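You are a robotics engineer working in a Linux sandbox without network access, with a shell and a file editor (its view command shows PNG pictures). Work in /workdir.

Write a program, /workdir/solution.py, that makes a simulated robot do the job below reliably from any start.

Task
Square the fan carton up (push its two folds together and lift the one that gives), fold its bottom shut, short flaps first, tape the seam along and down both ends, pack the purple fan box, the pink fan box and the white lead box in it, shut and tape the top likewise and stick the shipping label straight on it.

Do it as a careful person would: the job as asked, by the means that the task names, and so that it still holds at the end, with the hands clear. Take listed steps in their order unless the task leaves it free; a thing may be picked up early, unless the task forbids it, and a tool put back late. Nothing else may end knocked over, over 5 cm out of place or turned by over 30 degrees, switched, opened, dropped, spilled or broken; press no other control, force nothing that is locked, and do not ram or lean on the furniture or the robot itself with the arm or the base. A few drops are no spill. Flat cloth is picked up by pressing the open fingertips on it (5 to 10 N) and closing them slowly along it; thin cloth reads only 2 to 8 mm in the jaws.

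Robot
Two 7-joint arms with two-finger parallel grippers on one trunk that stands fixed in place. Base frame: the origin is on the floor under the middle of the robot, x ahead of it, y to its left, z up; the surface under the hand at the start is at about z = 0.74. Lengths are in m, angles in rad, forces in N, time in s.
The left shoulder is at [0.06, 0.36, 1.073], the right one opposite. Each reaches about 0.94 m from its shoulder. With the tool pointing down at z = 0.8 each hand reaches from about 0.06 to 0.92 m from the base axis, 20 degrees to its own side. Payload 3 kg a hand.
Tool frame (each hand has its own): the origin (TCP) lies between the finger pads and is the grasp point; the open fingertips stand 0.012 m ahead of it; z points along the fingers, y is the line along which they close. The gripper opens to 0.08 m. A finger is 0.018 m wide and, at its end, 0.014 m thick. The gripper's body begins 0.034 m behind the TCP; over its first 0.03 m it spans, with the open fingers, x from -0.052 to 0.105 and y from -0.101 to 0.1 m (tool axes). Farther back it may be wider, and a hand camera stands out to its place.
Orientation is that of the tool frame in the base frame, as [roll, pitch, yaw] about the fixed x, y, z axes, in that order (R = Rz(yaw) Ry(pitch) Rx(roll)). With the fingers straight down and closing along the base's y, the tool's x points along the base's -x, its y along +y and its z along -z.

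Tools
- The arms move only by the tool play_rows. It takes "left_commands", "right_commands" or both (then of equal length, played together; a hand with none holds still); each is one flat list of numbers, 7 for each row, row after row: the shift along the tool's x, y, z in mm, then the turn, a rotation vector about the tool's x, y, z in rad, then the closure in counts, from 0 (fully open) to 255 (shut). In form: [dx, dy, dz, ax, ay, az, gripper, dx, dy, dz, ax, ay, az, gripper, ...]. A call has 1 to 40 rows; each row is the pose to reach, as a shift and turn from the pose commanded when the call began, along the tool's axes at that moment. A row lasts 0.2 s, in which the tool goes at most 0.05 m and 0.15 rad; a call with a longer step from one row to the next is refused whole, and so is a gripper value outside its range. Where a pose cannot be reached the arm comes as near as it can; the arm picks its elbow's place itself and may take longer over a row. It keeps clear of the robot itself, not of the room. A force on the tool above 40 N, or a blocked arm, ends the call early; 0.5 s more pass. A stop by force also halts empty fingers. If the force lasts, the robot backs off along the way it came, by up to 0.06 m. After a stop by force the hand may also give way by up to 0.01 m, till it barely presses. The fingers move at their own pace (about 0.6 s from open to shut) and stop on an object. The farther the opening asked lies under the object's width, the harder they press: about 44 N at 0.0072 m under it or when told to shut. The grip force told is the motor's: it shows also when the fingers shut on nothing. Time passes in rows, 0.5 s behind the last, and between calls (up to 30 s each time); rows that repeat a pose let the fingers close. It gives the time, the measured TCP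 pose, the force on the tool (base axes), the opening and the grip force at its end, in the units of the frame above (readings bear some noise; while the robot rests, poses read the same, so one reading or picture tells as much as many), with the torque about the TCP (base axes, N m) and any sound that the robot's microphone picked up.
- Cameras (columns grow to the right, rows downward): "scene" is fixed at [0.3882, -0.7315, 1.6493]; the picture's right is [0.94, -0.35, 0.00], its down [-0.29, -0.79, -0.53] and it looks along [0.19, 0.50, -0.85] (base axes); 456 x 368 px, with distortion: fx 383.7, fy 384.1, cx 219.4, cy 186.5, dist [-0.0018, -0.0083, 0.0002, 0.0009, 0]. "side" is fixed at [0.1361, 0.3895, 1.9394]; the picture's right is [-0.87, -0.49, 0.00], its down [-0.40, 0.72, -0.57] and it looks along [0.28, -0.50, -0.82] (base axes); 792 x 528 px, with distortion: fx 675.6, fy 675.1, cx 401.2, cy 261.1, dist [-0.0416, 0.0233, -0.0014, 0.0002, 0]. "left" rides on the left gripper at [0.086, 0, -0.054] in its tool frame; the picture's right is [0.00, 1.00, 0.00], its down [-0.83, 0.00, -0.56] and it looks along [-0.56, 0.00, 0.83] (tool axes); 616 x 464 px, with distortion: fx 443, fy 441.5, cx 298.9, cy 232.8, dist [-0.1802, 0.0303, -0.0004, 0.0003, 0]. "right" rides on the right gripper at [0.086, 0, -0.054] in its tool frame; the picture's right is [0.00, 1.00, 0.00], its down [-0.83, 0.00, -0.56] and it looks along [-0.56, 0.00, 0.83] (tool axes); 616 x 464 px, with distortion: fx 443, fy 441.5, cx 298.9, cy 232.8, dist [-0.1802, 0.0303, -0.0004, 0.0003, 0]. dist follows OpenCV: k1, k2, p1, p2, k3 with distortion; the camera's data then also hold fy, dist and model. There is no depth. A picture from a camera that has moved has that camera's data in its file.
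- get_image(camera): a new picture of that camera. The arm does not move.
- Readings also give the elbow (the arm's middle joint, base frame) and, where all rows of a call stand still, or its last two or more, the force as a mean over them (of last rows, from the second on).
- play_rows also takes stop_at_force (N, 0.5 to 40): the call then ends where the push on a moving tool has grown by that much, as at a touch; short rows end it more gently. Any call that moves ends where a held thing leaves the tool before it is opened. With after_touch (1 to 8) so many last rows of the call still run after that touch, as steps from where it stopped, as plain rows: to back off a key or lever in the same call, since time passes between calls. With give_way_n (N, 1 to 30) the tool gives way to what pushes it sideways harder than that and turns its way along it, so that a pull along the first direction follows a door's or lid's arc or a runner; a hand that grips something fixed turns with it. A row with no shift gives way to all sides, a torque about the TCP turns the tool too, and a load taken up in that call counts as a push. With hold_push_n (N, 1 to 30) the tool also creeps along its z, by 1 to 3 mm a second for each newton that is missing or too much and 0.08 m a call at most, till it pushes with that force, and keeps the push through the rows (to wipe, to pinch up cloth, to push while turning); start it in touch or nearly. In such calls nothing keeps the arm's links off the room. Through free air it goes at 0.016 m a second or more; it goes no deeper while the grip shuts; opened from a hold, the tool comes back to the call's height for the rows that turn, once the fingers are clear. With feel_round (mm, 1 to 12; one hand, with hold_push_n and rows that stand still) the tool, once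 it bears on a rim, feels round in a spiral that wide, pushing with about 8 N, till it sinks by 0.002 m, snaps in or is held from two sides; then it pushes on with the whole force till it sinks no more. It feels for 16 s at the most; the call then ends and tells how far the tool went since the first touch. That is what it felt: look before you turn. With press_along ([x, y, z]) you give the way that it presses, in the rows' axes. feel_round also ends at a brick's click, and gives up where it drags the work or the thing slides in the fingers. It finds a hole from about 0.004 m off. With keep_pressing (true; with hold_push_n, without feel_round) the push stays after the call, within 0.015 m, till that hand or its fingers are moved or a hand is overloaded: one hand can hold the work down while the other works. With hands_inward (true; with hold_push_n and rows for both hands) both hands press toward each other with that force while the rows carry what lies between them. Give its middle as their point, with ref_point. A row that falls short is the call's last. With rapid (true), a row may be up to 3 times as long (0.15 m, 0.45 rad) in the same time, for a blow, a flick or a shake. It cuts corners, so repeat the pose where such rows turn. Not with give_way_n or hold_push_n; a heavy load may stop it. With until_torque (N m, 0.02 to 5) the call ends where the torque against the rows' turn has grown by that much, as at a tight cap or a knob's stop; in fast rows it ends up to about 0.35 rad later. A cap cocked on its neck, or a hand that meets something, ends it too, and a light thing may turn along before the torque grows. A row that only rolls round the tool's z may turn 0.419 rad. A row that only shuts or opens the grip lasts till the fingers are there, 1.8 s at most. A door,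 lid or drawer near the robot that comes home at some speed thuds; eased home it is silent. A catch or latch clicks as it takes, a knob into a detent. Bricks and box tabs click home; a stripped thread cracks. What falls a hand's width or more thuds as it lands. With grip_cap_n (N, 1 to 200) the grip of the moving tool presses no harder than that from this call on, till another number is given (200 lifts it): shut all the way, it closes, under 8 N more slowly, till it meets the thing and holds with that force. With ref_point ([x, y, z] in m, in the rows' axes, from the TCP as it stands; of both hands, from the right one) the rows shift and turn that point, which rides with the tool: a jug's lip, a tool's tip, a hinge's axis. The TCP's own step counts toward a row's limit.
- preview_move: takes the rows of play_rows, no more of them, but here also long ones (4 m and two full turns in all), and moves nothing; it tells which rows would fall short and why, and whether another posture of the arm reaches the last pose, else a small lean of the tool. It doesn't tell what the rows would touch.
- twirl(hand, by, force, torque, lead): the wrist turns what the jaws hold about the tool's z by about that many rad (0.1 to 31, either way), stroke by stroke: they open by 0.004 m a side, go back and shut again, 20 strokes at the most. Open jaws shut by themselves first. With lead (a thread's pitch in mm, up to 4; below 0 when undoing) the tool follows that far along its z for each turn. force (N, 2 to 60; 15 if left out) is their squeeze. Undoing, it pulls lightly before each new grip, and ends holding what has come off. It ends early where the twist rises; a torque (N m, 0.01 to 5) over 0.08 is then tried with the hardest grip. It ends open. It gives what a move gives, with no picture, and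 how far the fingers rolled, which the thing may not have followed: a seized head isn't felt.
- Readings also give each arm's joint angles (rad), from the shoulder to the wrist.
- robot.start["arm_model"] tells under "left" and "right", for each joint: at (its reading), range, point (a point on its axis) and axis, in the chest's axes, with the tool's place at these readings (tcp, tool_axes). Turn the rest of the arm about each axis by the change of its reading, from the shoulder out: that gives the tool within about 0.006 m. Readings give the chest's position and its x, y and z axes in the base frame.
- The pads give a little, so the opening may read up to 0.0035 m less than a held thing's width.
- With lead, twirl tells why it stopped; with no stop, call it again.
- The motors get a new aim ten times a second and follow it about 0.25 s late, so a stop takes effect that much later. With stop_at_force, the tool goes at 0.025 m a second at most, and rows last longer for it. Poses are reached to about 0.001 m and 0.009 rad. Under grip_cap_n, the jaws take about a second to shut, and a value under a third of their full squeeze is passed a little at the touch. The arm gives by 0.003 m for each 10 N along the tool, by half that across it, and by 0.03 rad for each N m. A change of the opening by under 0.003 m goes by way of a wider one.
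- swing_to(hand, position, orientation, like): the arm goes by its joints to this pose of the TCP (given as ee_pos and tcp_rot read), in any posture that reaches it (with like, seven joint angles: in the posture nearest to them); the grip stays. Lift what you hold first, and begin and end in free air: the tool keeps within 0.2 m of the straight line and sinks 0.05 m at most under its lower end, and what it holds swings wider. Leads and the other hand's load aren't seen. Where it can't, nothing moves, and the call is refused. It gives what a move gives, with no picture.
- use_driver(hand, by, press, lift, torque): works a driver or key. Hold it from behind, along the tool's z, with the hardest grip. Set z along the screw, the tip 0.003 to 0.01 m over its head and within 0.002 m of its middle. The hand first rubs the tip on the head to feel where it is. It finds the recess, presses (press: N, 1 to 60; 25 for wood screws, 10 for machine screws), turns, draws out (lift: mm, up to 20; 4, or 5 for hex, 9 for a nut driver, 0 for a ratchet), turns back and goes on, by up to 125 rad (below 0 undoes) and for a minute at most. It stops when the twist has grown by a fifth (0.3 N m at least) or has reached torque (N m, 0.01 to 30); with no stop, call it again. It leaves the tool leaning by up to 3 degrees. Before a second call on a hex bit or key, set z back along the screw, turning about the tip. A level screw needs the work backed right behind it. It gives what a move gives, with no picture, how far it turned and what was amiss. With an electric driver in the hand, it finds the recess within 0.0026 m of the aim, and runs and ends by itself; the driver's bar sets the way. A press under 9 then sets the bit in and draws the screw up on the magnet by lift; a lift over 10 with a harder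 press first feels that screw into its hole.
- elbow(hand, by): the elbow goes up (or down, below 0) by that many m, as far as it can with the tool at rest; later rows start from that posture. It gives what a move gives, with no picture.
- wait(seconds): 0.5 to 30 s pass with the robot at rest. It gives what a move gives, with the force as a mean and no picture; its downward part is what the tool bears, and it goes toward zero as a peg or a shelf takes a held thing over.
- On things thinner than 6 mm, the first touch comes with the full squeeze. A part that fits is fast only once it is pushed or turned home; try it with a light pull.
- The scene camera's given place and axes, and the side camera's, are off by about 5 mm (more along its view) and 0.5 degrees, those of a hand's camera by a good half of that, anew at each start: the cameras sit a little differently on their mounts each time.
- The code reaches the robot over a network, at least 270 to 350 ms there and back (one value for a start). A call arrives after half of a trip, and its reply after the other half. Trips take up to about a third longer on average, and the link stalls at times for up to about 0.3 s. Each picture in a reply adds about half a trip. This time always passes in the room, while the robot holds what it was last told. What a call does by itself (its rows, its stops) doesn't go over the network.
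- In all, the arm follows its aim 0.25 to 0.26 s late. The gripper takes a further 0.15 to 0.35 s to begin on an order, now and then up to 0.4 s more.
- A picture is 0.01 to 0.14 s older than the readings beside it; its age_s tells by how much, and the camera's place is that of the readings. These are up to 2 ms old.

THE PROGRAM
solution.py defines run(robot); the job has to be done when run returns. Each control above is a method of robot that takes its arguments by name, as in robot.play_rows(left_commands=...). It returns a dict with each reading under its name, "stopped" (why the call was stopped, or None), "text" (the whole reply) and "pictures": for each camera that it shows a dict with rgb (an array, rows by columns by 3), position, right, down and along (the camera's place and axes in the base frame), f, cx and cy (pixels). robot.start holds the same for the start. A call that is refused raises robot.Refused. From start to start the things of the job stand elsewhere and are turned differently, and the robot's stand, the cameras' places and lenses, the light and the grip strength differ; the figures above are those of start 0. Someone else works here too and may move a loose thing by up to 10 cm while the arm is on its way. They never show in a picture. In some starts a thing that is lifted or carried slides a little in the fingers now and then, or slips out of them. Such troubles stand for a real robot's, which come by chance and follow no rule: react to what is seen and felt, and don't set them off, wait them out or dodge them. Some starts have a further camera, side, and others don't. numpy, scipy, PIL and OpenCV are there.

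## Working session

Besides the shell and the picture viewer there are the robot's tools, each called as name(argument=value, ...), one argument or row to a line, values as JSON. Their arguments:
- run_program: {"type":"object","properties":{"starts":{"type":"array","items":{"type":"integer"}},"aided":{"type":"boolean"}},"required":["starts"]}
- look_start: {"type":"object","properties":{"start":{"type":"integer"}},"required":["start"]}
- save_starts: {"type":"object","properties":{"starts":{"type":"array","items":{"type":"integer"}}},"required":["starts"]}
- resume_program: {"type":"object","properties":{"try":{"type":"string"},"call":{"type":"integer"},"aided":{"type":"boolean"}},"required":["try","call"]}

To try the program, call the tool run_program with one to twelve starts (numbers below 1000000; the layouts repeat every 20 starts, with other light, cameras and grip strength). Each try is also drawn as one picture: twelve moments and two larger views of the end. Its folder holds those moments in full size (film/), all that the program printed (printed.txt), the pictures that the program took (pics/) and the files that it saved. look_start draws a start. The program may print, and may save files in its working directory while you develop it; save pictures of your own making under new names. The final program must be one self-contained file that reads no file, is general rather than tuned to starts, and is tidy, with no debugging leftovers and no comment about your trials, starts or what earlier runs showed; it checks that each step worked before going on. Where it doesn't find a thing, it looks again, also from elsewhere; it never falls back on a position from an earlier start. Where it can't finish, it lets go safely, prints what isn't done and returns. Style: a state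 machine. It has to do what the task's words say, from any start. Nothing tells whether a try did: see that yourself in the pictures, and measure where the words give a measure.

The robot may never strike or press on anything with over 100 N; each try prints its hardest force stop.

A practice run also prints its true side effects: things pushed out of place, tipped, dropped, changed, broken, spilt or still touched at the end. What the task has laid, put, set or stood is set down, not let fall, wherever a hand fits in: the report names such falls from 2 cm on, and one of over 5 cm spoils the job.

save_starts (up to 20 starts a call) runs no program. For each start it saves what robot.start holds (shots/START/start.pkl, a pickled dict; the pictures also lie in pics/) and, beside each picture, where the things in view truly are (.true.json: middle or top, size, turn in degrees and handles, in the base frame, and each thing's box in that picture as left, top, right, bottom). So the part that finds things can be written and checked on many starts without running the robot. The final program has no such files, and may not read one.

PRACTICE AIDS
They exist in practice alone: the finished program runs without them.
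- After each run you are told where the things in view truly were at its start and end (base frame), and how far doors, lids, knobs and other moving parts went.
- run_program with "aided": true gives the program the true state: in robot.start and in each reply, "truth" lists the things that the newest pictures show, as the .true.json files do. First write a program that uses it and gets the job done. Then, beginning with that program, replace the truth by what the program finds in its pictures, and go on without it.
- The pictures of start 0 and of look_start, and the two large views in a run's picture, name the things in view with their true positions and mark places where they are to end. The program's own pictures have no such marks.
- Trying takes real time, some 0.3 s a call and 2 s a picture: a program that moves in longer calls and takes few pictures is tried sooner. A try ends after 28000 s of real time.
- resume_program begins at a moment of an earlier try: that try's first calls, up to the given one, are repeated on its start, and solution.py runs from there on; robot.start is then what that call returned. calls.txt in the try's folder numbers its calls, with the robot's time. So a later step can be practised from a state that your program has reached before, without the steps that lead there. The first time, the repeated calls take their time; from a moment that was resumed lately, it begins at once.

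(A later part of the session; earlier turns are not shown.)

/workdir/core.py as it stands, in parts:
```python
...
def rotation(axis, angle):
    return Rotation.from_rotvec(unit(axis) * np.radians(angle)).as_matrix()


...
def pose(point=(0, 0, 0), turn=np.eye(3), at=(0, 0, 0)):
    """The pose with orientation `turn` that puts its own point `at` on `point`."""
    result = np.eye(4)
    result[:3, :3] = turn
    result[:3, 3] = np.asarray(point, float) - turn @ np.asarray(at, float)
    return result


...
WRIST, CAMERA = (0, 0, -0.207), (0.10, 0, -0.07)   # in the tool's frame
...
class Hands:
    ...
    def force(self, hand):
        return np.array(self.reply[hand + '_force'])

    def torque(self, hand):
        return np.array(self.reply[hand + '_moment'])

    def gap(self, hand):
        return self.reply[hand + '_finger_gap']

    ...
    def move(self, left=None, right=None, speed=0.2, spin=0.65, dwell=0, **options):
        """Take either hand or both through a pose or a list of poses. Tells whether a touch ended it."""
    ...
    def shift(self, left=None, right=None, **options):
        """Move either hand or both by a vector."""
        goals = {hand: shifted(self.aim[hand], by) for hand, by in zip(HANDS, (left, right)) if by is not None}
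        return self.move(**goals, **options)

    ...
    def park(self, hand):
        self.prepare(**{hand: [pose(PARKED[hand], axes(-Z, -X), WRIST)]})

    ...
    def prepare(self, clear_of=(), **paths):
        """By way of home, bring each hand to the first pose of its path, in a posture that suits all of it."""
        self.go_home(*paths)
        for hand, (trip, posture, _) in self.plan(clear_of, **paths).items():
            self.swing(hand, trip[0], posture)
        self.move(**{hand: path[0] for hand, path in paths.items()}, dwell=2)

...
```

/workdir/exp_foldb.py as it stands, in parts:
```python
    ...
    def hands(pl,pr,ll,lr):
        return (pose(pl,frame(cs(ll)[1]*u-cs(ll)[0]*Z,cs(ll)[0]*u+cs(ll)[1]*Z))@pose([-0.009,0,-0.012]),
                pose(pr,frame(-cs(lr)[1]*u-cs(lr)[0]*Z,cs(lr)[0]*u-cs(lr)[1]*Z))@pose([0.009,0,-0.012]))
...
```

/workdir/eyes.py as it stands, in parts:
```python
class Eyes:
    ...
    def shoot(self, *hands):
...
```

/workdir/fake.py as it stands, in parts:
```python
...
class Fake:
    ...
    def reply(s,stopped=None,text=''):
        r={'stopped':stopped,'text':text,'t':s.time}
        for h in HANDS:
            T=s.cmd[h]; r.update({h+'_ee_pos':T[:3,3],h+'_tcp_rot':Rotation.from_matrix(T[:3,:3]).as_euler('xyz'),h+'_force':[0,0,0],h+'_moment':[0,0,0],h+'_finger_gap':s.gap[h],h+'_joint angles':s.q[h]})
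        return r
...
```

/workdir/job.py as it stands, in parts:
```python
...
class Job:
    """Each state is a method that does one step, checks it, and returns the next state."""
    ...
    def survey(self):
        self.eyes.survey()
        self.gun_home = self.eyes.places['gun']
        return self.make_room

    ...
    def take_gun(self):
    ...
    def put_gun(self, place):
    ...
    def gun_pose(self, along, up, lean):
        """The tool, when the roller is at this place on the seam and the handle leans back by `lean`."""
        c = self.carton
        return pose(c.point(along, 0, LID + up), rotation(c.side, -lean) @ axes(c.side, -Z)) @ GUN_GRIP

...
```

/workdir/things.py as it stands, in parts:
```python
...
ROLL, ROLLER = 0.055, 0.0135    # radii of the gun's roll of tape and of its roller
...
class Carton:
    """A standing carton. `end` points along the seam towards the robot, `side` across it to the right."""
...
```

```bash
cd /workdir && cat fake.py fakejob.py t_handle.py t_tape.py
```

```text
"""offline kinematic check:  python3 fake.py [layouts]"""
import pickle,sys,json,os,warnings; warnings.simplefilter('ignore')
for f in ('core.py','things.py','sight.py','eyes.py','job.py','layouts.py'): exec(open('/workdir/'+f).read())
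np.set_printoptions(precision=2,suppress=True,linewidth=170)
def boxpts(x,y,z,n=(2,5,3)): return np.array([[a,b,c] for a in np.linspace(*x,n[0]) for b in np.linspace(*y,n[1]) for c in np.linspace(*z,n[2])])/1000
HANDP=np.vstack([boxpts((-20,20),(-102,102),(-35,-100),(2,9,3)),boxpts((-52,-28),(-15,15),(-44,-85),(2,2,2)),np.array([[x,y,z] for x,z in((93,-48),(110,-70),(93,-84),(76,-62),(55,-80)) for y in(-13,13)])/1000])
GUNP=np.array([[-107+55*cos(a),60+55*sin(a),z] for a in range(0,360,30) for z in(-27,27)]+[[13*cos(a),13*sin(a),z] for a in range(0,360,90) for z in(-27,27)]+[[-297,33,0],[-240,33,0]])/1000
def spheres(arm,q,gap,gun):
    p,R,P,A=arm.chain(q[None]); p,R,P,A=p[0],R[0],P[0],A[0]
    f=np.array([[x,s*(gap/2+t),z] for x in(-.009,.009) for s in(-1,1) for t,z in((.014,.012),(.026,-.025))])
    H=np.vstack([HANDP,f]+([(inv(GUN_GRIP)@np.c_[GUNP,np.ones(len(GUNP))].T).T[:,:3]] if gun else []))@R.T+p
    d=A[4]*np.sign(A[4]@(P[3]-P[4]))
    L=[P[0]+(P[2]-P[0])*s for s in(.5,.75,1)]+[P[3]]+[P[4]+d*s for s in(.38,.3,.22,.14,.07,0)]+[p-R[:,2]*s for s in(.14,.2,.24)]
    r=[.065]*4+[.06]*6+[.046,.05,.045]
    return np.vstack([L,H]),np.r_[r,np.zeros(len(H))],len(L)
def boxdist(P,c,yaw,size):
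    d=np.abs((P-c)@axes(Z,heading(yaw)))-np.array(size)/2
    return norm(np.maximum(d,0),axis=1)+np.minimum(d.max(1),0)
class Fake:
    class Refused(Exception): pass
    def __init__(s,n):
        s.start=pickle.load(open('/workdir/shots/%d/start.pkl'%n,'rb')); s.T=T=layout(n); s.arms={h:Arm(s.start,h) for h in HANDS}
        s.q={h:np.array(s.start[h+'_joint angles']) for h in HANDS}; s.gap={h:.08 for h in HANDS}; s.cmd={h:s.fk(h) for h in HANDS}
        s.obs={k:(np.array(t['centre']),t['yaw'],t['size']) for k,t in T.items() if isinstance(t,dict) and 'size' in t and 'centre' in t and k not in('fan carton','leaflet','shipping label') and t['size'][2]<0.2}
        e=T['edge']; s.obs['table']=(np.array([e+.4,0,.715]),0,(.8,2,.05)); s.obs['wall']=(np.array([.5,T['red tape gun']['centre'][1]-.27-.5,1]),0,(3,1,3))
        s.obs['leaflet']=None
        s.gun=False; s.reset(); s.time=0; s.job=None; s.skip=set()
    def reset(s): s.w={}
    def note(s,k,v,what):
        if v<s.w.get(k,(9,))[0]:
            f=sys._getframe(1)
            while f and not isinstance(f.f_locals.get('self'),(Job,Eyes)): f=f.f_back
            s.w[k]=(v,what+'@%s%d'%(f.f_code.co_name[:3],f.f_lineno))
    def fk(s,h): p,R,_,_=s.arms[h].chain(s.q[h][None]); return pose(p[0],R[0])
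    def check(s,hands,tag=''):
        S={h:spheres(s.arms[h],s.q[h],s.gap[h],s.gun and h=='right') for h in HANDS}
        for h in hands:
            a=s.arms[h]; m=np.minimum(s.q[h]-a.low,a.high-s.q[h]); s.note(h[0]+'J',m.min(),'j%d'%(m.argmin()+1)+tag)
            P,r,nl=S[h]
            for k,o in s.obs.items():
                if k in s.skip or (k=='red tape gun' and s.gun): continue
                d=(off_segment(P*[1,0,1],np.array([s.T['leaf'],0,.74]),np.array([s.T['leaf']+.097,0,1.005])) if o is None else boxdist(P,*o))-r
                if k=='red tape gun':
                    Q=(P-o[0])@axes(Z,heading(o[1]))-[.035,.009,0]
                    d=np.minimum(np.maximum(norm(Q[:,:2],axis=1)-.055,Q[:,2]-.027),np.minimum(boxdist(Q,np.array([-.125,-.027,0]),0,(.131,.022,.03)),boxdist(Q,np.array([.06,-.052,0]),0,(.12,.044,.056))))-r
                if k=='table': d=d[:nl+len(HANDP)]
                i=d.argmin(); s.note(h[0]+'C',d[i],k.split()[0]+(':link%d'%i if i<nl else ':h%d'%(i-nl))+tag)
            c=getattr(s.job,'carton',None)
            if c is not None:
                top=c.rim+(FLAP if getattr(s,'open',True) else .01); n=len(P) if tag or getattr(s,'transit',0) else nl-4
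                d=boxdist(P[:n],c.middle+Z*top/2,c.direction,(.247,.207,top))-r[:n]; s.note(h[0]+'C',d.min(),'carton:%d'%d.argmin()+tag)
        if s.gun:
            a=s.arms['right']; _,_,P,A=a.chain(s.q['right'][None]); tip=(s.fk('right')@[.115,0,0,1])[:3]
            s.note('rC',min(off_segment(tip,a.shoulder,P[0,2]),off_segment(tip,a.shoulder-.085*A[0,1],a.shoulder+.085*A[0,1]))-.085,'handle'+tag)
        nl=S['left'][2]
        for h,o in (HANDS,HANDS[::-1]):
            P,r,_=S[h]; d=norm(P[:,None]-S[o][0][:nl],axis=2)-r[:,None]-S[o][1][:nl]; i,j=np.unravel_index(d.argmin(),d.shape); s.note('AA',d.min(),'%s%d/%d'%(h[0],i,j)+tag)
            T=s.fk(o); Q=(P-T[:3,3])@T[:3,:3]
            for nm,c,z in (('body',(0,0,-.0675),(.04,.204,.065)),('back',(-.04,0,-.065),(.024,.03,.041)),('cam',(.093,0,-.066),(.034,.026,.036)),('fing',(0,0,-.012),(.018,s.gap[o]+.04,.047))):
                d=boxdist(Q,np.array(c),0,z)-r; s.note('HH',d.min(),'%s%d/%s'%(h[0],d.argmin(),nm)+tag)
    def reply(s,stopped=None,text=''):
        r={'stopped':stopped,'text':text,'t':s.time}
        for h in HANDS:
            T=s.cmd[h]; r.update({h+'_ee_pos':T[:3,3],h+'_tcp_rot':Rotation.from_matrix(T[:3,:3]).as_euler('xyz'),h+'_force':[0,0,0],h+'_moment':[0,0,0],h+'_finger_gap':s.gap[h],h+'_joint angles':s.q[h]})
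        return r
    def play_rows(s,stop_at_force=None,**kw):
        rows={h:np.reshape(kw[h+'_commands'],(-1,7)) for h in HANDS if h+'_commands' in kw}; base=dict(s.cmd); n=len(next(iter(rows.values())))
        if stop_at_force: n=(n+1)//2
        for k in range(n):
            for h,R in rows.items():
                s.cmd[h]=base[h]@pose(R[k,:3]/1000,Rotation.from_rotvec(R[k,3:6]).as_matrix()); s.gap[h]=.08*(1-R[k,6]/255)
                q,e,_,_=s.arms[h].solve(s.q[h][None],s.cmd[h],4); s.q[h]=q[0]; s.note(h[0]+'E',-e[0],str(s.cmd[h][:3,3]))
            if k%2==0 or k==n-1: s.check(rows)
        s.time+=n*.2+.9
        return s.reply(*(('touch','as much as was asked') if stop_at_force else ()))
    def wait(s,seconds): s.time+=seconds; return s.reply()
    def swing_to(s,hand,position,orientation,like):
        q0=s.q[hand]; s.cmd[hand]=pose(position,Rotation.from_euler('xyz',orientation).as_matrix())
        for t in np.linspace(0,1,9): s.q[hand]=q0+(np.array(like)-q0)*t; s.check([hand],'~')
        if os.environ.get('V'): print('      swing',hand,np.array(like))
        s.time+=4; return s.reply()
    def report(s):
        o=[]
        for k,lim in(('lE',-.002),('rE',-.002),('lJ',.08),('rJ',.08),('lC',.008),('rC',.008),('AA',.02),('HH',.01)):
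            if k in s.w and s.w[k][0]<lim: o.append('%s %.3f %s'%(k,*s.w[k]))
        s.reset(); return '; '.join(o)
def layout(n):
    T=things(n); x=json.load(open('/workdir/extra.json')).get(str(n),{}) if os.path.exists('/workdir/extra.json') else {}
    for k,v in x.items(): T.setdefault(k,v)
    if 'fan carton' not in T: T['fan carton']=dict(centre=[.55,-.25,.742],yaw=-90)
    c=np.array(T['fan carton']['centre']); u=heading(T['fan carton']['yaw'])
    if 'red tape gun' not in T: T['red tape gun']=dict(centre=list(c+u*.43+Z*.027),yaw=0,size=[.31,.128,.058])
    if 'label feeder' not in T: L=T['shipping label']; T['label feeder']=dict(centre=list(np.array(L['centre'])+.026*heading(L['yaw']+90)-Z*.038),yaw=L['yaw'],size=[.12,.118,.075])
    if 'edge' not in T: T['edge']=T['red scrap tray']['centre'][0]-.29 if 'red scrap tray' in T else T['leaflet']['centre'][0]-.527 if 'leaflet' in T else T['label feeder']['centre'][0]-.34
    T['leaf']=T['leaflet']['centre'][0]-.097 if 'leaflet' in T else T['edge']+.42
    return T
exec(open('/workdir/fakejob.py').read())
def require(*a): pass
NAMES=dict(purple='purple fan box',pink='pink fan box',white='white lead box',label='shipping label')
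def truth_place(T,name):
    if name=='gun': g=T['red tape gun']; return np.array([*(np.array(g['centre'])+.035*heading(g['yaw'])+.009*heading(g['yaw']+90))[:2],g['yaw']])
    if name=='flat': c=T['fan carton']; return np.array([*(np.array(c['centre'])+.1*heading(c['yaw']))[:2],c['yaw']])
    t=T[NAMES[name]]; return np.array([*t['centre'][:2],180+wrap(t['yaw']+90-180,180)])
Eyes.shoot=lambda s,*h:[None]
def _spot(s,name,*a): s.places.setdefault(name,truth_place(s.robot.T,name)); return True
Eyes.spot=_spot; Eyes.unmoved=lambda *a:True
Shape.find=lambda s,p,g,*a:(np.array(g)*([1,1,1,1]+[0]*(len(g)-4)),1)
seam_of=lambda p,c:c
_prep=Hands.prepare
def prep(s,**k):
    r=s.robot; r.transit=1
    if 'clear_of' in k: r.open=False
    try: _prep(s,**k)
    finally: r.transit=0
    if os.environ.get('V'): print('   ',sys._getframe(1).f_code.co_name,list(k),r.report())
Hands.prepare=prep
Hands.bear=lambda s,*a,**k:0.0
_take,_put=Job.take_gun,Job.put_gun
def take(s): r=s.hands.robot; r.skip={'red tape gun'}; _take(s); r.gun=True; r.skip=set()
def put(s,place):
    r=s.hands.robot; r.skip={'red tape gun'}; _put(s,place); r.gun=False; r.skip=set(); r.obs['red tape gun']=(np.array([*place[:2],.769])-.035*heading(place[2])-.009*heading(place[2]+90),*r.obs['red tape gun'][1:])
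Job.take_gun,Job.put_gun=take,put
def one(n):
    global table_edge
    r=Fake(n); j=r.job=Job(r); table_edge=lambda p:r.T['edge']-.006; out='%2d'%n; st=j.survey; info=''; r.open=True
    while st:
        ph=st.__name__; r.skip=set()
        if ph=='pack': ph=j.to_pack[0]; r.obs.pop(NAMES[ph]); r.open=True
        if ph=='label': r.skip={'label feeder'}
        if ph=='stand_up': r.job=None
        try: st=st()
        except Trouble as e: out+='\n     %s TROUBLE %s'%(ph,e); break
        r.job=j
        p='%.2f,%.2f,%d'%tuple(j.carton.place[:3]) if j.carton else ''
        if not info.endswith(p): info+=' %s:%s'%(ph[:3],p)
        w=r.report()
        if w: out+='\n     %s: %s'%(ph,w)
        if ph==os.environ.get('END'): break
    return out[:2]+info+' t=%.0f'%r.time+out[2:]
if __name__=='__main__':
    from multiprocessing import Pool
    with Pool(2) as p:
        for o in p.imap(one,[int(a) for a in sys.argv[1:]] or range(20)): print(o)
exec(open('vt.py').read())
ims=[]
for run in sys.argv[1:]:
    d,L=load(run); P=pics(run); idx=[i for i,(n,kw,r) in enumerate(L) if n=='get_image' and kw['camera'] in HANDS]
    for i in idx:
        if L[i][1]['where'][1][0] not in('take_gun','tape'): continue
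        p=P[idx.index(i)]; x=L[i-1][2]; T=pose(x['right_ee_pos'],Rotation.from_euler('xyz',x['right_tcp_rot']).as_matrix())
        xs=np.linspace(.03,.075,10); ys=np.arange(-.018,.018,.0001)
        G=placed(np.stack(np.broadcast_arrays(xs[:,None],ys,-.015),-1),T); v=p.sample(p.likeness('red'),G)
        g=[t for t in x['truth'] if t['name']=='red tape gun']
        print(run,i,(np.nansum(v>.5,1)*.1),g and ((np.array(g[0]['centre'])-T[:3,3])@T[:3,:3]*1e3,g[0]['tilt']))
        ims.append(draw(p,[]))
sheet(ims,4,360)
exec(open('vt.py').read())
for run in sys.argv[1:]:
    d,L=load(run); P=pics(run); idx=[i for i,(n,kw,r) in enumerate(L) if n=='get_image' and kw['camera'] in HANDS]
    f=open(d+'/finds.pkl','rb')
    while True:
        try: n,fn,name,g,(pl,s),T=pickle.load(f)
        except EOFError: break
        if name!='carton' or len(g)!=4: continue
        c=Carton(*pl,RIM_UPSIDE_DOWN if T['fan carton']['centre'][2]>.84 else RIM_UPRIGHT); o=''
        for p in [P[idx.index(i)] for i in(n-1,n) if i in idx]:
            v=p.sample(p.tone[...,1]-p.tone[...,0],c.point(np.linspace(-.115,.115,47)[:,None,None],np.array([-.045,-.01,.01,.045])[:,None],LID))
            dd=v[:,[0,3]].mean(1)-v[:,1:3].mean(1); o+=' | %.2f %.2f %.2f card %.2f'%(*np.nanpercentile(dd,[5,50,95]),np.nanmedian(v[:,3]))
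        print(run,n,L[n][1]['where'][-1][0],o,'s%.2f'%s)
```

```bash
cd /workdir && export OMP_NUM_THREADS=1 OPENBLAS_NUM_THREADS=1; ls runs | tail -12; cat tp.py; cat vt.py; cat wall.py; cat trace.py; cat tb.py
```

```text
041_start22
041_start26
042_start22
042_start26
043_start22
043_start26
044_start22
044_start26
045_start22
045_start26
045_start30
045_start36
"""tp.py RUN : roller on the walls: call:height/torque/force along/force up + sounds"""
from trace import load
import numpy as np,sys,glob
from scipy.spatial.transform import Rotation as R
exec(open('core.py').read()); exec(open('things.py').read())
for r in sorted(glob.glob('runs/%s*'%sys.argv[1])):
    d,L=load(r[5:]); o=[]; src=open(d+'/solution.py').read().split('\n'); last=-9
    for i,(n,kw,x) in enumerate(L):
        if not any(w[0]=='roll_on_wall' for w in kw.get('where',[])) or n!='play_rows' or 'right_commands' not in kw: continue
        T=R.from_euler('xyz',x['right_tcp_rot']).as_matrix(); P=pose(x['right_ee_pos'],T)@inv(GUN_GRIP); top=.8455 if P[2,3]<.86 else .9437
        if i>last+1: o.append('\n   %d:'%i)
        last=i
        o.append('%.0f/%.2f/%.1f/%.1f'%((P[2,3]-top)*1e3,(T.T@x['right_moment'])[2],np.hypot(*x['right_force'][:2]),x['right_force'][2]+4)+''.join(w[0].upper() for w in x.get('heard','').split(', ') if w))
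    print(r[-8:],'grip',max(x.get('right_grasp_force',0) for _,_,x in L if isinstance(x,dict)),' '.join(o))
import glob,sys,time,pickle,os
for f in('core.py','things.py','sight.py','layouts.py'): exec(open(f).read())
from trace import load
np.set_printoptions(precision=1,suppress=True,linewidth=200)
def pics(run):
    d,L=load(run); grey={}; M={h:Mount() for h in HANDS}; out=[]; last=L[0][2]
    for n,kw,r in L:
        if n=='get_image':
            c=kw['camera']
            if c not in HANDS: continue
            p=r['pictures'][c]; grey.setdefault(c,table_tone(p['rgb'])); P=Picture(p,M[c],grey[c],last[c+'_finger_gap']); len(M[c].views)<7 and M[c].learn(P); P.rgb=p['rgb']; P.cam=c; P.where=kw['where']; out.append(P)
        elif isinstance(r,dict): last=r
    return out
def draw(P,items):
    im=P.rgb[...,::-1].copy(); im[P.free==0]//=2
    for sh,pl in items:
        if pl is None: continue
        c=sh.parts(pl); w,nn=P.outline(c)
        for q in P.project(w@np.vstack(c)):
            if abs(q).max()<3000: cv2.circle(im,tuple(q.round().astype(int)),1,(0,255,0),-1)
    return im
def sheet(ims,cols,w,name='a'):
    ims=[cv2.resize(i,(w,w*464//616),interpolation=cv2.INTER_AREA) for i in ims]
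    while len(ims)%cols: ims.append(ims[0]*0)
    cv2.imwrite('v/%s.jpg'%name,np.vstack([np.hstack(ims[i:i+cols]) for i in range(0,len(ims),cols)]),[1,92])
def tru(n):
    T=things(n%20); o={}
    for k,nm in(('purple','purple fan box'),('pink','pink fan box'),('white','white lead box'),('label','shipping label')): o[k]=np.array([*T[nm]['centre'][:2],T[nm]['yaw']+90])
    if 'fan carton' in T: c=T['fan carton']; o['flat']=np.array([*(np.array(c['centre'])+.1*heading(c['yaw']))[:2],c['yaw']])
    return o
SH=SHAPES
def err(pl,t): return 'none' if pl is None else '%s'%np.array([*(pl[:2]-t[:2])*1000,wrap(pl[2]-t[2],180)]) if t is not None else '(%.3f %.3f %.1f)'%tuple(pl[:3])
"""wall.py RUN... : end walls of the carton, straightened, from the last pictures that see them (10 mm ticks)"""
exec(open('vt.py').read())
rows=[]
for run in sys.argv[1:]:
    d,L=load(run); T={}; best={}
    for i,(n,kw,r) in enumerate(L):
        if not isinstance(r,dict): continue
        for t in r.get('truth',[]): T[t['name']]=t
        if n!='get_image' or 'fan carton back wall' not in T: continue
        f=T['fan carton']; m=(np.array(f['centre'])+T['fan carton back wall']['centre'])/2
        if m[2]<.78: continue
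        p=r['pictures'][kw['camera']]; P=Picture(p,Mount(),np.zeros(3),.08); e=heading(f['yaw']); s=heading(f['yaw']+90)
        for sg in(-1,1):
            c=m+sg*e*.1236; v=P.eye-c; q=(v@e*sg)/norm(v)**2
            if q>.15:
                a,b=np.meshgrid(np.arange(-.06,.06,.001),np.arange(.06,-.06,-.001)); px=P.project(c+a[...,None]*s+b[...,None]*Z).astype(np.float32)
                im=np.clip(cv2.remap(p['rgb'][...,::-1].copy(),px[...,0],px[...,1],1)*1.6,0,255).astype(np.uint8); im[7::10,:5]=255
                cv2.putText(im,'%d %+d'%(i,sg),(30,66),0,.35,(255,255,255)); best[i,sg]=im
    ims=list(best.values())[-12:]; rows.append(np.hstack(ims+[np.zeros((120,120,3),np.uint8)]*(12-len(ims))))
cv2.imwrite('v/a.jpg',np.vstack(rows))
"""trace.py RUN [from to] [q]"""
import sys,glob,pickle,re,numpy as np
def load(run):
    d=glob.glob('/workdir/runs/%s*'%run)[0]; f=open(d+'/log.pkl','rb'); out=[]
    while True:
        try: n,kw,r=pickle.load(f)
        except EOFError: return d,out
        out.append((n,kw,pickle.loads(r)))
if __name__=='__main__':
    d,L=load(sys.argv[1]); src=open(d+'/solution.py').read().split('\n'); a=[int(x) for x in sys.argv[2:] if x.lstrip('-').isdigit()]; a=(a+[0,10**6][len(a):]); T={}; last=''
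    if a[0]<0: a[0]+=len(L)
    for i,(n,kw,r) in enumerate(L):
        if isinstance(r,dict):
            for t in r.get('truth',[]): T[t['name']]=t
        if not a[0]<=i<=a[1] or n=='start': continue
        w=kw.get('where',[]); line=src[w[0][1]-1].strip().replace('hands.','').replace('self.','')[:34] if w else ''
        if isinstance(r,str): print(i,n,line,'REFUSED',r); continue
        if n=='get_image':
            if 'p' in sys.argv[2:]: print(i,'pic',kw['camera'])
            continue
        o='%d %s%s|'%(i,'' if n=='play_rows' else n[:5]+' ',line)
        for h in('left','right'):
            if h+'_commands' in kw or kw.get('hand')==h or np.linalg.norm(r[h+'_force'])>2.5:
                o+=' %s F%s g%.0f'%(h[0].upper(),','.join('%.0f'%x for x in r[h+'_force']),r[h+'_finger_gap']*1000)
                if 'x' in sys.argv[2:]: o+=' '+','.join('%.0f'%(x*1000) for x in r[h+'_ee_pos'])
                if 'q' in sys.argv[2:]: o+=' q'+','.join('%.1f'%x for x in r[h+'_joint angles'])
                if 'm' in sys.argv[2:]: o+=' M'+','.join('%.2f'%x for x in r[h+'_moment'])
        s=' '.join(''.join(w[0] for w in k.split()[2:])+'=%.0f'%t['now'] for k,t in sorted(T.items()) if abs(t.get('now',0))>2.5 and 'back wall' not in k and 'right wall' not in k)
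        if 'fan carton' in T: c=T['fan carton']; s+=' c%s/%d/%d'%(','.join('%.0f'%(x*1000) for x in c['centre']),c['yaw'],c['tilt'])
        if s!=last: o+=' | '+s; last=s
        ex=[l for l in r['text'].split('\n') if not l.startswith(('t:','left_','right_','chest','left joints','right joints','stops so far','head'))]
        print(o,' '.join('TOUCH' if 'as much as was asked' in l else '!!'+l[:170] for l in ex))
"""tb.py RUN : sim time by caller"""
import sys,collections
from trace import load
d,L=load(sys.argv[1]); t=0; A=collections.Counter(); B=collections.Counter(); src=open(d+'/solution.py').read().split('\n')
for n,kw,r in L[1:]:
    if not isinstance(r,dict) or 't' not in r: continue
    w=kw['where']; dt=r['t']-t; t=r['t']; line=src[w[0][1]-1]
    A[w[-1][0] if w[-1][0]!='run' else w[-2][0]]+=dt; B['swing' if n=='swing_to' else 'pic' if n=='get_image' else ('look' if w[0][0]=='look' else 'prepare') if 'prepare(' in line else 'bear' if 'bear(' in line else 'other']+=dt
print({k:round(v) for k,v in A.items()}); print({k:round(v) for k,v in B.items()})
```

```bash
cd /workdir && export OMP_NUM_THREADS=1 OPENBLAS_NUM_THREADS=1; for r in $(ls runs | grep ^045); do echo $r; python3 tp.py $r; done 2>&1 | cut -c1-200 | head -150
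```

```text
045_start22
_start22 grip 24.6 
   116: -59/0.11/0.3/0.2 -60/0.10/0.4/-0.4 -60/0.09/0.4/0.1 -60/-0.30/1.6/-0.6 -60/-0.65/4.5/-0.3 -39/-0.58/3.8/0.7R -17/-0.59/4.7/0.8R 
   135: -16/0.27/1.1/-0.2 -16/0.27/1.1/0.0 -15/0.25/0.9/-0.4 -17/0.52/2.3/-0.3 -17/0.51/2.3/0.3 -17/0.50/2.5/0.1 -17/0.69/2.4/0.7 -17/0.78/5.7/1.8R -39/0.79/4.5/0.9R -60/0.68/3.9/0.1 -60/0.78/10.2/6.0
   321: -61/0.13/0.4/0.2 -60/0.12/0.8/-0.1 -61/-0.04/0.6/-0.2 -60/-0.31/2.7/0.3 -60/-0.66/4.3/-0.5R -40/-0.65/4.0/-0.2SR -18/-0.52/4.3/-0.2R 
   339: -17/0.25/0.4/-0.3 -16/0.25/0.6/-0.9 -17/0.23/0.3/0.2 -18/0.61/2.9/1.0 -18/0.83/5.3/0.8R -39/0.70/3.4/-0.3 -61/0.65/2.8/0.0RSR -60/0.84/10.2/5.7S
045_start26
_start26 grip 27.8 
   100: -61/0.14/0.3/0.8 -61/0.10/0.9/0.3 -61/0.11/0.3/0.9 -60/0.08/0.0/-0.5 -60/-0.30/2.8/-0.5 -60/-0.68/5.2/0.5 -41/-0.46/3.5/-0.7R -17/-0.60/5.6/1.2R 
   119: -16/0.27/0.6/-0.4 -17/0.26/0.3/0.7 -16/0.27/0.9/0.2 -17/0.48/1.8/0.6 -17/0.51/2.8/1.2 -17/0.51/1.7/0.7 -18/0.58/2.5/1.0 -18/0.73/4.2/-0.3R -40/0.72/3.8/0.8R -62/0.73/3.6/0.2 -60/0.70/11.0/6.2S
   306: -59/0.10/0.2/0.4 -59/0.12/0.1/0.5 -60/-0.02/0.6/1.1 -59/-0.32/2.9/-0.1 -60/-0.73/4.4/0.0R -40/-0.60/4.4/-0.7SR -17/-0.62/4.9/-0.9R 
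   326: -17/0.24/0.3/0.2 -17/0.25/0.5/0.5 -17/0.25/0.7/0.0 -17/0.25/0.8/0.3 -16/0.56/3.1/0.4 -17/0.80/3.4/0.0R -41/0.73/3.5/1.0R -61/0.69/3.1/0.3SR -59/0.66/7.8/4.7S
045_start30
_start30 grip 21.8 
   117: -60/0.11/0.5/0.2 -60/0.13/0.4/-0.3 -60/0.12/1.2/0.7 -60/-0.12/1.1/-0.2 -61/-0.26/2.6/-0.2 -61/-0.60/3.4/-0.1 -41/-0.50/3.9/0.1R -18/-0.44/3.1/0.2R 
   136: -16/0.25/0.4/0.5 -16/0.24/0.9/-0.2 -16/0.24/1.0/-0.2 -17/0.55/3.7/0.8 -19/0.69/4.8/0.8R -39/0.63/2.8/0.8 -61/0.56/2.4/0.0R -60/0.68/9.7/6.4S 
   320: -60/0.14/1.0/-0.7 -60/0.17/0.4/-0.2 -60/-0.22/1.7/0.1 -60/-0.61/3.2/0.4R -40/-0.44/3.6/0.2 -17/-0.39/4.2/-0.1SRR 
   338: -17/0.23/1.0/-0.7 -17/0.25/0.4/-0.8 -17/0.25/1.1/0.2 -17/0.23/0.7/0.0 -16/0.48/2.2/0.2 -17/0.58/2.6/0.3 -17/0.67/2.6/0.4R -39/0.62/3.1/-0.5 -61/0.65/3.1/0.0 -60/0.70/10.4/6.1S
045_start36
_start36 grip 23.7 
   100: -59/0.12/0.9/-0.1 -59/0.10/0.8/-0.3 -60/0.11/0.6/0.5 -60/-0.21/1.9/-0.2 -60/-0.66/3.9/0.0 -40/-0.51/3.9/0.4R -17/-0.62/3.9/0.3R 
   119: -15/0.26/0.4/-0.8 -16/0.22/0.4/0.0 -16/0.24/0.8/0.1 -17/0.55/3.1/1.7 -18/0.72/4.1/0.0R -40/0.75/3.6/0.6R -61/0.62/3.7/0.6 -59/0.71/10.1/5.6S 
   318: -59/0.10/0.6/0.0 -59/0.08/0.5/0.1 -60/0.11/0.6/-0.3 -59/-0.34/2.8/-0.6 -60/-0.67/4.8/1.0R -40/-0.56/3.6/0.7SR -18/-0.48/4.6/-0.8R 
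   336: -17/0.26/0.8/-0.1 -16/0.23/0.9/-1.3 -17/0.24/0.9/-0.1 -17/0.25/0.6/0.2 -18/0.61/3.1/0.4R -19/0.76/3.3/0.1R -41/0.71/3.8/0.8R -62/0.60/2.7/0.0 -60/0.73/11.6/7.9S
```

```bash
cd /workdir && cat gunslip.py; export OMP_NUM_THREADS=1; python3 gunslip.py 045 2>&1 | cut -c1-260 | head -40
cat > exp_pry.py <<'EOF'


def run(robot):
    global GUN_GRIP
    job = Job(robot); hands = job.hands
    job.survey()
    hands.park('left')
    x, y, d = job.eyes.places['flat']
    job.carton = Carton(x + 0.03, y, 195, 90, 0.003)
    for beta, up in ((0, 0), (15, 0.003), (-15, 0.003), (20, 0.005), (0, -0.004)):
        GUN_GRIP = pose((-0.178, 0.033, up), np.diag([-1.0, 1, -1]) @ rotation(Y, -beta))
        job.take_gun()
        path = [job.gun_pose(0, 0.10, 20), job.gun_pose(0, ROLLER + 0.006, 20)]
        hands.move(right=pose(hands.home['right'], path[0][:3, :3], WRIST), speed=0.1, spin=0.4)
        hands.prepare(right=path)
        job.eyes.shoot('right')
        hands.move(right=path[1], speed=0.08, dwell=3)
        out = []
        for k in range(9):
            hands.shift(right=-Z * 0.0025, speed=0.02, dwell=4)
            out.append('%.2f/%.1f/%.1f' % ((hands.aim['right'][:3, :3].T @ hands.torque('right')) @ (GUN_GRIP[:3, :3].T @ Z), hands.force('right')[2], hands.gap('right') * 1000))
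        print(beta, up, hands.reply['right_grasp_force'], *out)
        hands.move(right=path[0], speed=0.05)
        job.eyes.shoot('right')
        job.put_gun(job.gun_home)
EOF
python3 - <<'EOF'
exec(open('/workdir/core.py').read())
for b in (15,):
    R=np.diag([-1.0,1,-1])@rotation(Y,-b); print('wrist in gun frame',R@[0,0,-.2])
EOF
SRC="core.py things.py sight.py eyes.py job.py exp_pry.py" LENIENT=1 ./mk.sh
```

```text
"""gunslip.py RUN.. : the gun's true centre in the tool's frame (mm) while it is held"""
import sys,glob
from trace import load
exec(open('core.py').read()); exec(open('things.py').read())
for a in sys.argv[1:]:
  for r in sorted(glob.glob('runs/%s*'%a)):
    try: d,L=load(r[5:])
    except Exception: continue
    o=[]; last=None
    for i,(n,kw,x) in enumerate(L):
        if not isinstance(x,dict) or 'right_finger_gap' not in x or not .019<x['right_finger_gap']<.026: continue
        for t in x.get('truth',[]):
            if t['name']=='red tape gun':
                P=pose(x['right_ee_pos'],Rotation.from_euler('xyz',x['right_tcp_rot']).as_matrix())
                q=(np.array(t['centre'])-P[:3,3])@P[:3,:3]*1e3
                if last is None or norm(q-last)>1.2: o.append('%d:%.1f,%.1f,%.1f'%(i,*q)); last=q
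    if o: print(r[5:],' '.join(o))
045_start22 107:-35.7,17.1,-0.2 122:-35.3,18.5,-0.4 123:-36.3,17.3,-0.6 142:-37.1,15.9,0.6 145:-37.6,15.4,-1.2 147:-36.9,16.2,-0.3 149:-37.1,18.0,-0.5 150:-37.0,16.7,-0.6 312:-35.7,17.3,0.4 326:-36.0,18.6,1.0 328:-37.0,17.1,0.2 329:-36.3,18.1,0.7 330:-36.9,17.
045_start26 91:-35.4,16.9,0.9 107:-35.3,18.9,0.9 108:-35.6,17.0,0.7 126:-37.5,15.7,0.7 129:-37.8,14.6,0.3 130:-36.7,17.5,0.2 297:-34.3,17.3,-0.6 315:-35.6,17.8,-0.5 325:-35.5,16.6,-1.0 332:-36.2,15.5,-1.4 335:-36.4,17.1,-1.1
045_start30 108:-34.8,17.1,0.7 122:-35.3,17.9,-0.2 128:-35.9,17.1,0.9 136:-35.7,17.3,-0.4 140:-36.6,15.8,0.4 143:-37.1,14.8,-1.0 144:-37.0,16.9,-0.1 311:-35.6,17.2,0.3 321:-34.9,17.8,1.2 322:-35.6,16.7,0.9 323:-34.9,17.7,1.4 326:-36.2,17.5,0.5 344:-37.4,16.2,-
045_start36 91:-35.1,17.4,-0.3 109:-36.1,17.0,0.3 123:-37.0,16.6,-0.7 125:-37.5,15.4,-1.2 127:-37.6,16.9,-1.2 132:-37.1,17.8,-0.5 309:-34.8,17.0,0.7 322:-35.0,18.4,0.8 327:-35.9,16.9,0.5 334:-35.3,18.1,0.7 337:-35.7,16.9,0.7 341:-36.9,16.1,0.6 343:-37.1,14.7,0
wrist in gun frame [-0.05176381  0.          0.19318517]
```

run_program(
  starts=[30],
  aided=true,
)

```text
start 30: the program ran to its end; ended at 238 s after 114 calls; force stops 1, the hardest at 56 N; side effects: none; picture: runs/046_start30/film.png
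truly, at the start (base frame, m): fan carton middle [0.502, -0.131, 0.742], turned -81.0 degrees; purple fan box middle [0.472, 0.169, 0.778], turned -99.0 degrees; fan carton inside top [0.458, -0.138, 0.843], turned -81.0 degrees; pink fan box middle [0.513, 0.273, 0.778], turned -79.0 degrees; white lead box middle [0.578, 0.066, 0.76], turned -109.0 degrees; shipping label middle [0.693, 0.102, 0.815], turned -78.0 degrees; label feeder middle [0.719, 0.107, 0.777], turned -78.0 degrees; fan carton left wall middle [0.499, -0.111, 0.749], turned to 2.0 degrees (shut 90.0, open 0.0); new impeller middle [0.523, 0.465, 0.752], turned -90.0 degrees; red scrap tray middle [0.648, 0.425, 0.755], turned -90.0 degrees; fan carton left bottom flap middle [0.403, -0.126, 0.749], turned to 0.0 degrees (shut 90.0, open 0.0); fan carton back wall middle [0.532, -0.329, 0.753], turned to 178.0 degrees (shut 90.0, open 0.0); fan carton front bottom flap middle [0.402, -0.146, 0.742], turned to 0.0 degrees (shut 90.0, open 0.0); fan carton left top flap middle [0.595, -0.097, 0.749], turned to 0.0 degrees (shut 90.0, open 0.0); fan carton back bottom flap middle [0.432, -0.344, 0.753], turned to 0.0 degrees (shut 90.0, open 0.0); fan carton front top flap middle [0.602, -0.116, 0.742], turned to 0.0 degrees (shut 90.0, open 0.0)
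truly, at the end (base frame, m): fan carton middle [0.502, -0.131, 0.742], turned -81.0 degrees; purple fan box middle [0.472, 0.169, 0.778], turned -99.0 degrees; fan carton inside top [0.458, -0.138, 0.843], turned -81.0 degrees; pink fan box middle [0.513, 0.273, 0.778], turned -79.0 degrees; white lead box middle [0.578, 0.066, 0.76], turned -109.0 degrees; shipping label middle [0.693, 0.102, 0.815], turned -78.0 degrees; red tape gun middle [0.563, -0.556, 0.769], turned -1.0 degrees; fan carton right wall middle [0.535, -0.349, 0.745], turned to 2.0 degrees (shut 90.0, open 0.0); fan carton right bottom flap middle [0.438, -0.363, 0.745], turned to -0.0 degrees (shut 90.0, open 0.0); fan carton back wall middle [0.532, -0.329, 0.753], turned to 178.0 degrees (shut 90.0, open 0.0); fan carton right top flap middle [0.631, -0.334, 0.745], turned to -0.0 degrees (shut 90.0, open 0.0); fan carton back bottom flap middle [0.432, -0.344, 0.753], turned to 0.0 degrees (shut 90.0, open 0.0); fan carton back top flap middle [0.632, -0.314, 0.753], turned to 0.0 degrees (shut 90.0, open 0.0); leaflet middle [0.845, -0.263, 0.873], turned -91.0 degrees
truly, parts that move: fan carton left wall turns from 90 (shut) to 0 (open) degrees: 2 at the start, 2 to 2 on the way, 2 at the end; fan carton left bottom flap turns from 90 (shut) to 0 (open) degrees: 0 at the start, 0 to 0 on the way, 0 at the end; fan carton back wall turns from 90 (shut) to 0 (open) degrees: 178 at the start, 178 to 178 on the way, 178 at the end; fan carton front bottom flap turns from 90 (shut) to 0 (open) degrees: 0 at the start, 0 to 0 on the way, 0 at the end; fan carton left top flap turns from 90 (shut) to 0 (open) degrees: 0 at the start, 0 to 0 on the way, 0 at the end; fan carton back bottom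 flap turns from 90 (shut) to 0 (open) degrees: 0 at the start, 0 to 0 on the way, 0 at the end; fan carton front top flap turns from 90 (shut) to 0 (open) degrees: 0 at the start, 0 to 0.1 on the way, 0.1 at the end; fan carton right bottom flap turns from 90 (shut) to 0 (open) degrees: -0 at the start, -0 to -0 on the way, -0 at the end
#40 0 0 20.7 0.03/-4.3/22.1 -0.06/-2.9/22.1 -0.49/2.0/22.1 -0.59/4.3/22.1 -0.66/4.5/22.5 -0.61/9.7/22.6 -0.59/7.1/23.2 -0.63/8.3/23.6 -0.70/7.2/24.0
#74 15 0.003 20.4 -0.00/-4.1/21.9 -0.02/-5.1/21.9 -0.40/1.5/21.9 -0.63/4.8/22.1 -0.65/5.7/22.4 -0.67/8.0/22.6 -0.58/10.3/22.9 -0.59/6.7/23.5 -0.64/6.3/23.7
#108 -15 0.003 21.2 -0.02/-4.8/21.8 -0.11/-2.8/21.8 -0.49/3.1/21.8 -0.61/3.5/22.1 -0.64/8.2/22.3 -0.58/9.8/22.6 -0.68/7.1/23.3 -0.66/10.3/23.4 -0.70/6.8/24.4
#113 ABORT a move was cut short: stopped in row 11 (right hand): the force on the tool passed its limit at 56 N (the readings are from after the stop); the commanded pose is now the measured one
```

```bash
cd /workdir; ls runs/046_start30 runs/046_start30/pics runs/046_start30/film | head -70; cat mont.py
```

```text
runs/046_start30:
calls.txt
film
film.png
finds.pkl
log.pkl
pics
printed.txt
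solution.py

runs/046_start30/film:
00_0s.png
01_18s.png
02_32s.png
03_57s.png
04_75s.png
05_93s.png
06_105s.png
07_126s.png
08_152s.png
09_182s.png
10_208s.png
11_238s.png

runs/046_start30/pics:
000_left.json
000_left.png
000_right.json
000_right.png
000_scene.json
000_scene.png
000_side.json
000_side.png
006_left.json
006_left.png
007_right.json
007_right.png
014_left.json
014_left.png
015_right.json
015_right.png
025_right.json
025_right.png
027_right.json
027_right.png
031_right.json
031_right.png
039_right.json
039_right.png
054_right.json
054_right.png
069_right.json
069_right.png
072_right.json
072_right.png
075_right.json
075_right.png
083_right.json
083_right.png
098_right.json
098_right.png
111_right.json
111_right.png
114_right.json
114_right.png
117_right.json
117_right.png
124_right.json
124_right.png
138_right.json
#!/usr/bin/env python3
"""mont.py out cols width files..."""
import sys,cv2,numpy as np,os
out,cols,w=sys.argv[1],int(sys.argv[2]),int(sys.argv[3]); ims=[]
if os.path.exists('/workdir/v/'+out+'.jpg'): os.remove('/workdir/v/'+out+'.jpg')
for f in sys.argv[4:]:
    if not os.path.exists(f.split('@')[0].rstrip('~')): continue
    crop=None
    if '@' in f: f,c=f.split('@'); crop=list(map(int,c.split(',')))
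    im=cv2.imread(f.rstrip('~'))
    if f.endswith('~'): im=im[::-1,::-1].copy()
    if crop: im=im[crop[1]:crop[3],crop[0]:crop[2]]
    im=cv2.resize(im,(w,int(im.shape[0]*w/im.shape[1])),interpolation=cv2.INTER_AREA if w<im.shape[1] else cv2.INTER_CUBIC)
    cv2.putText(im,os.path.basename(f)[:-4],(3,14),0,0.5,(0,255,255),1); ims.append(im)
h=max(i.shape[0] for i in ims); ims=[np.vstack([i,np.zeros((h-i.shape[0],w,3),np.uint8)]) for i in ims]
while len(ims)%cols: ims.append(np.zeros_like(ims[0]))
cv2.imwrite('/workdir/v/'+out+'.jpg',np.vstack([np.hstack(ims[i:i+cols]) for i in range(0,len(ims),cols)]),[1,92])
```

```bash
cd /workdir && python3 mont.py a 2 616 runs/046_start30/pics/025_right.png runs/046_start30/pics/027_right.png runs/046_start30/pics/031_right.png runs/046_start30/pics/039_right.png
```

```text
(no output)
```

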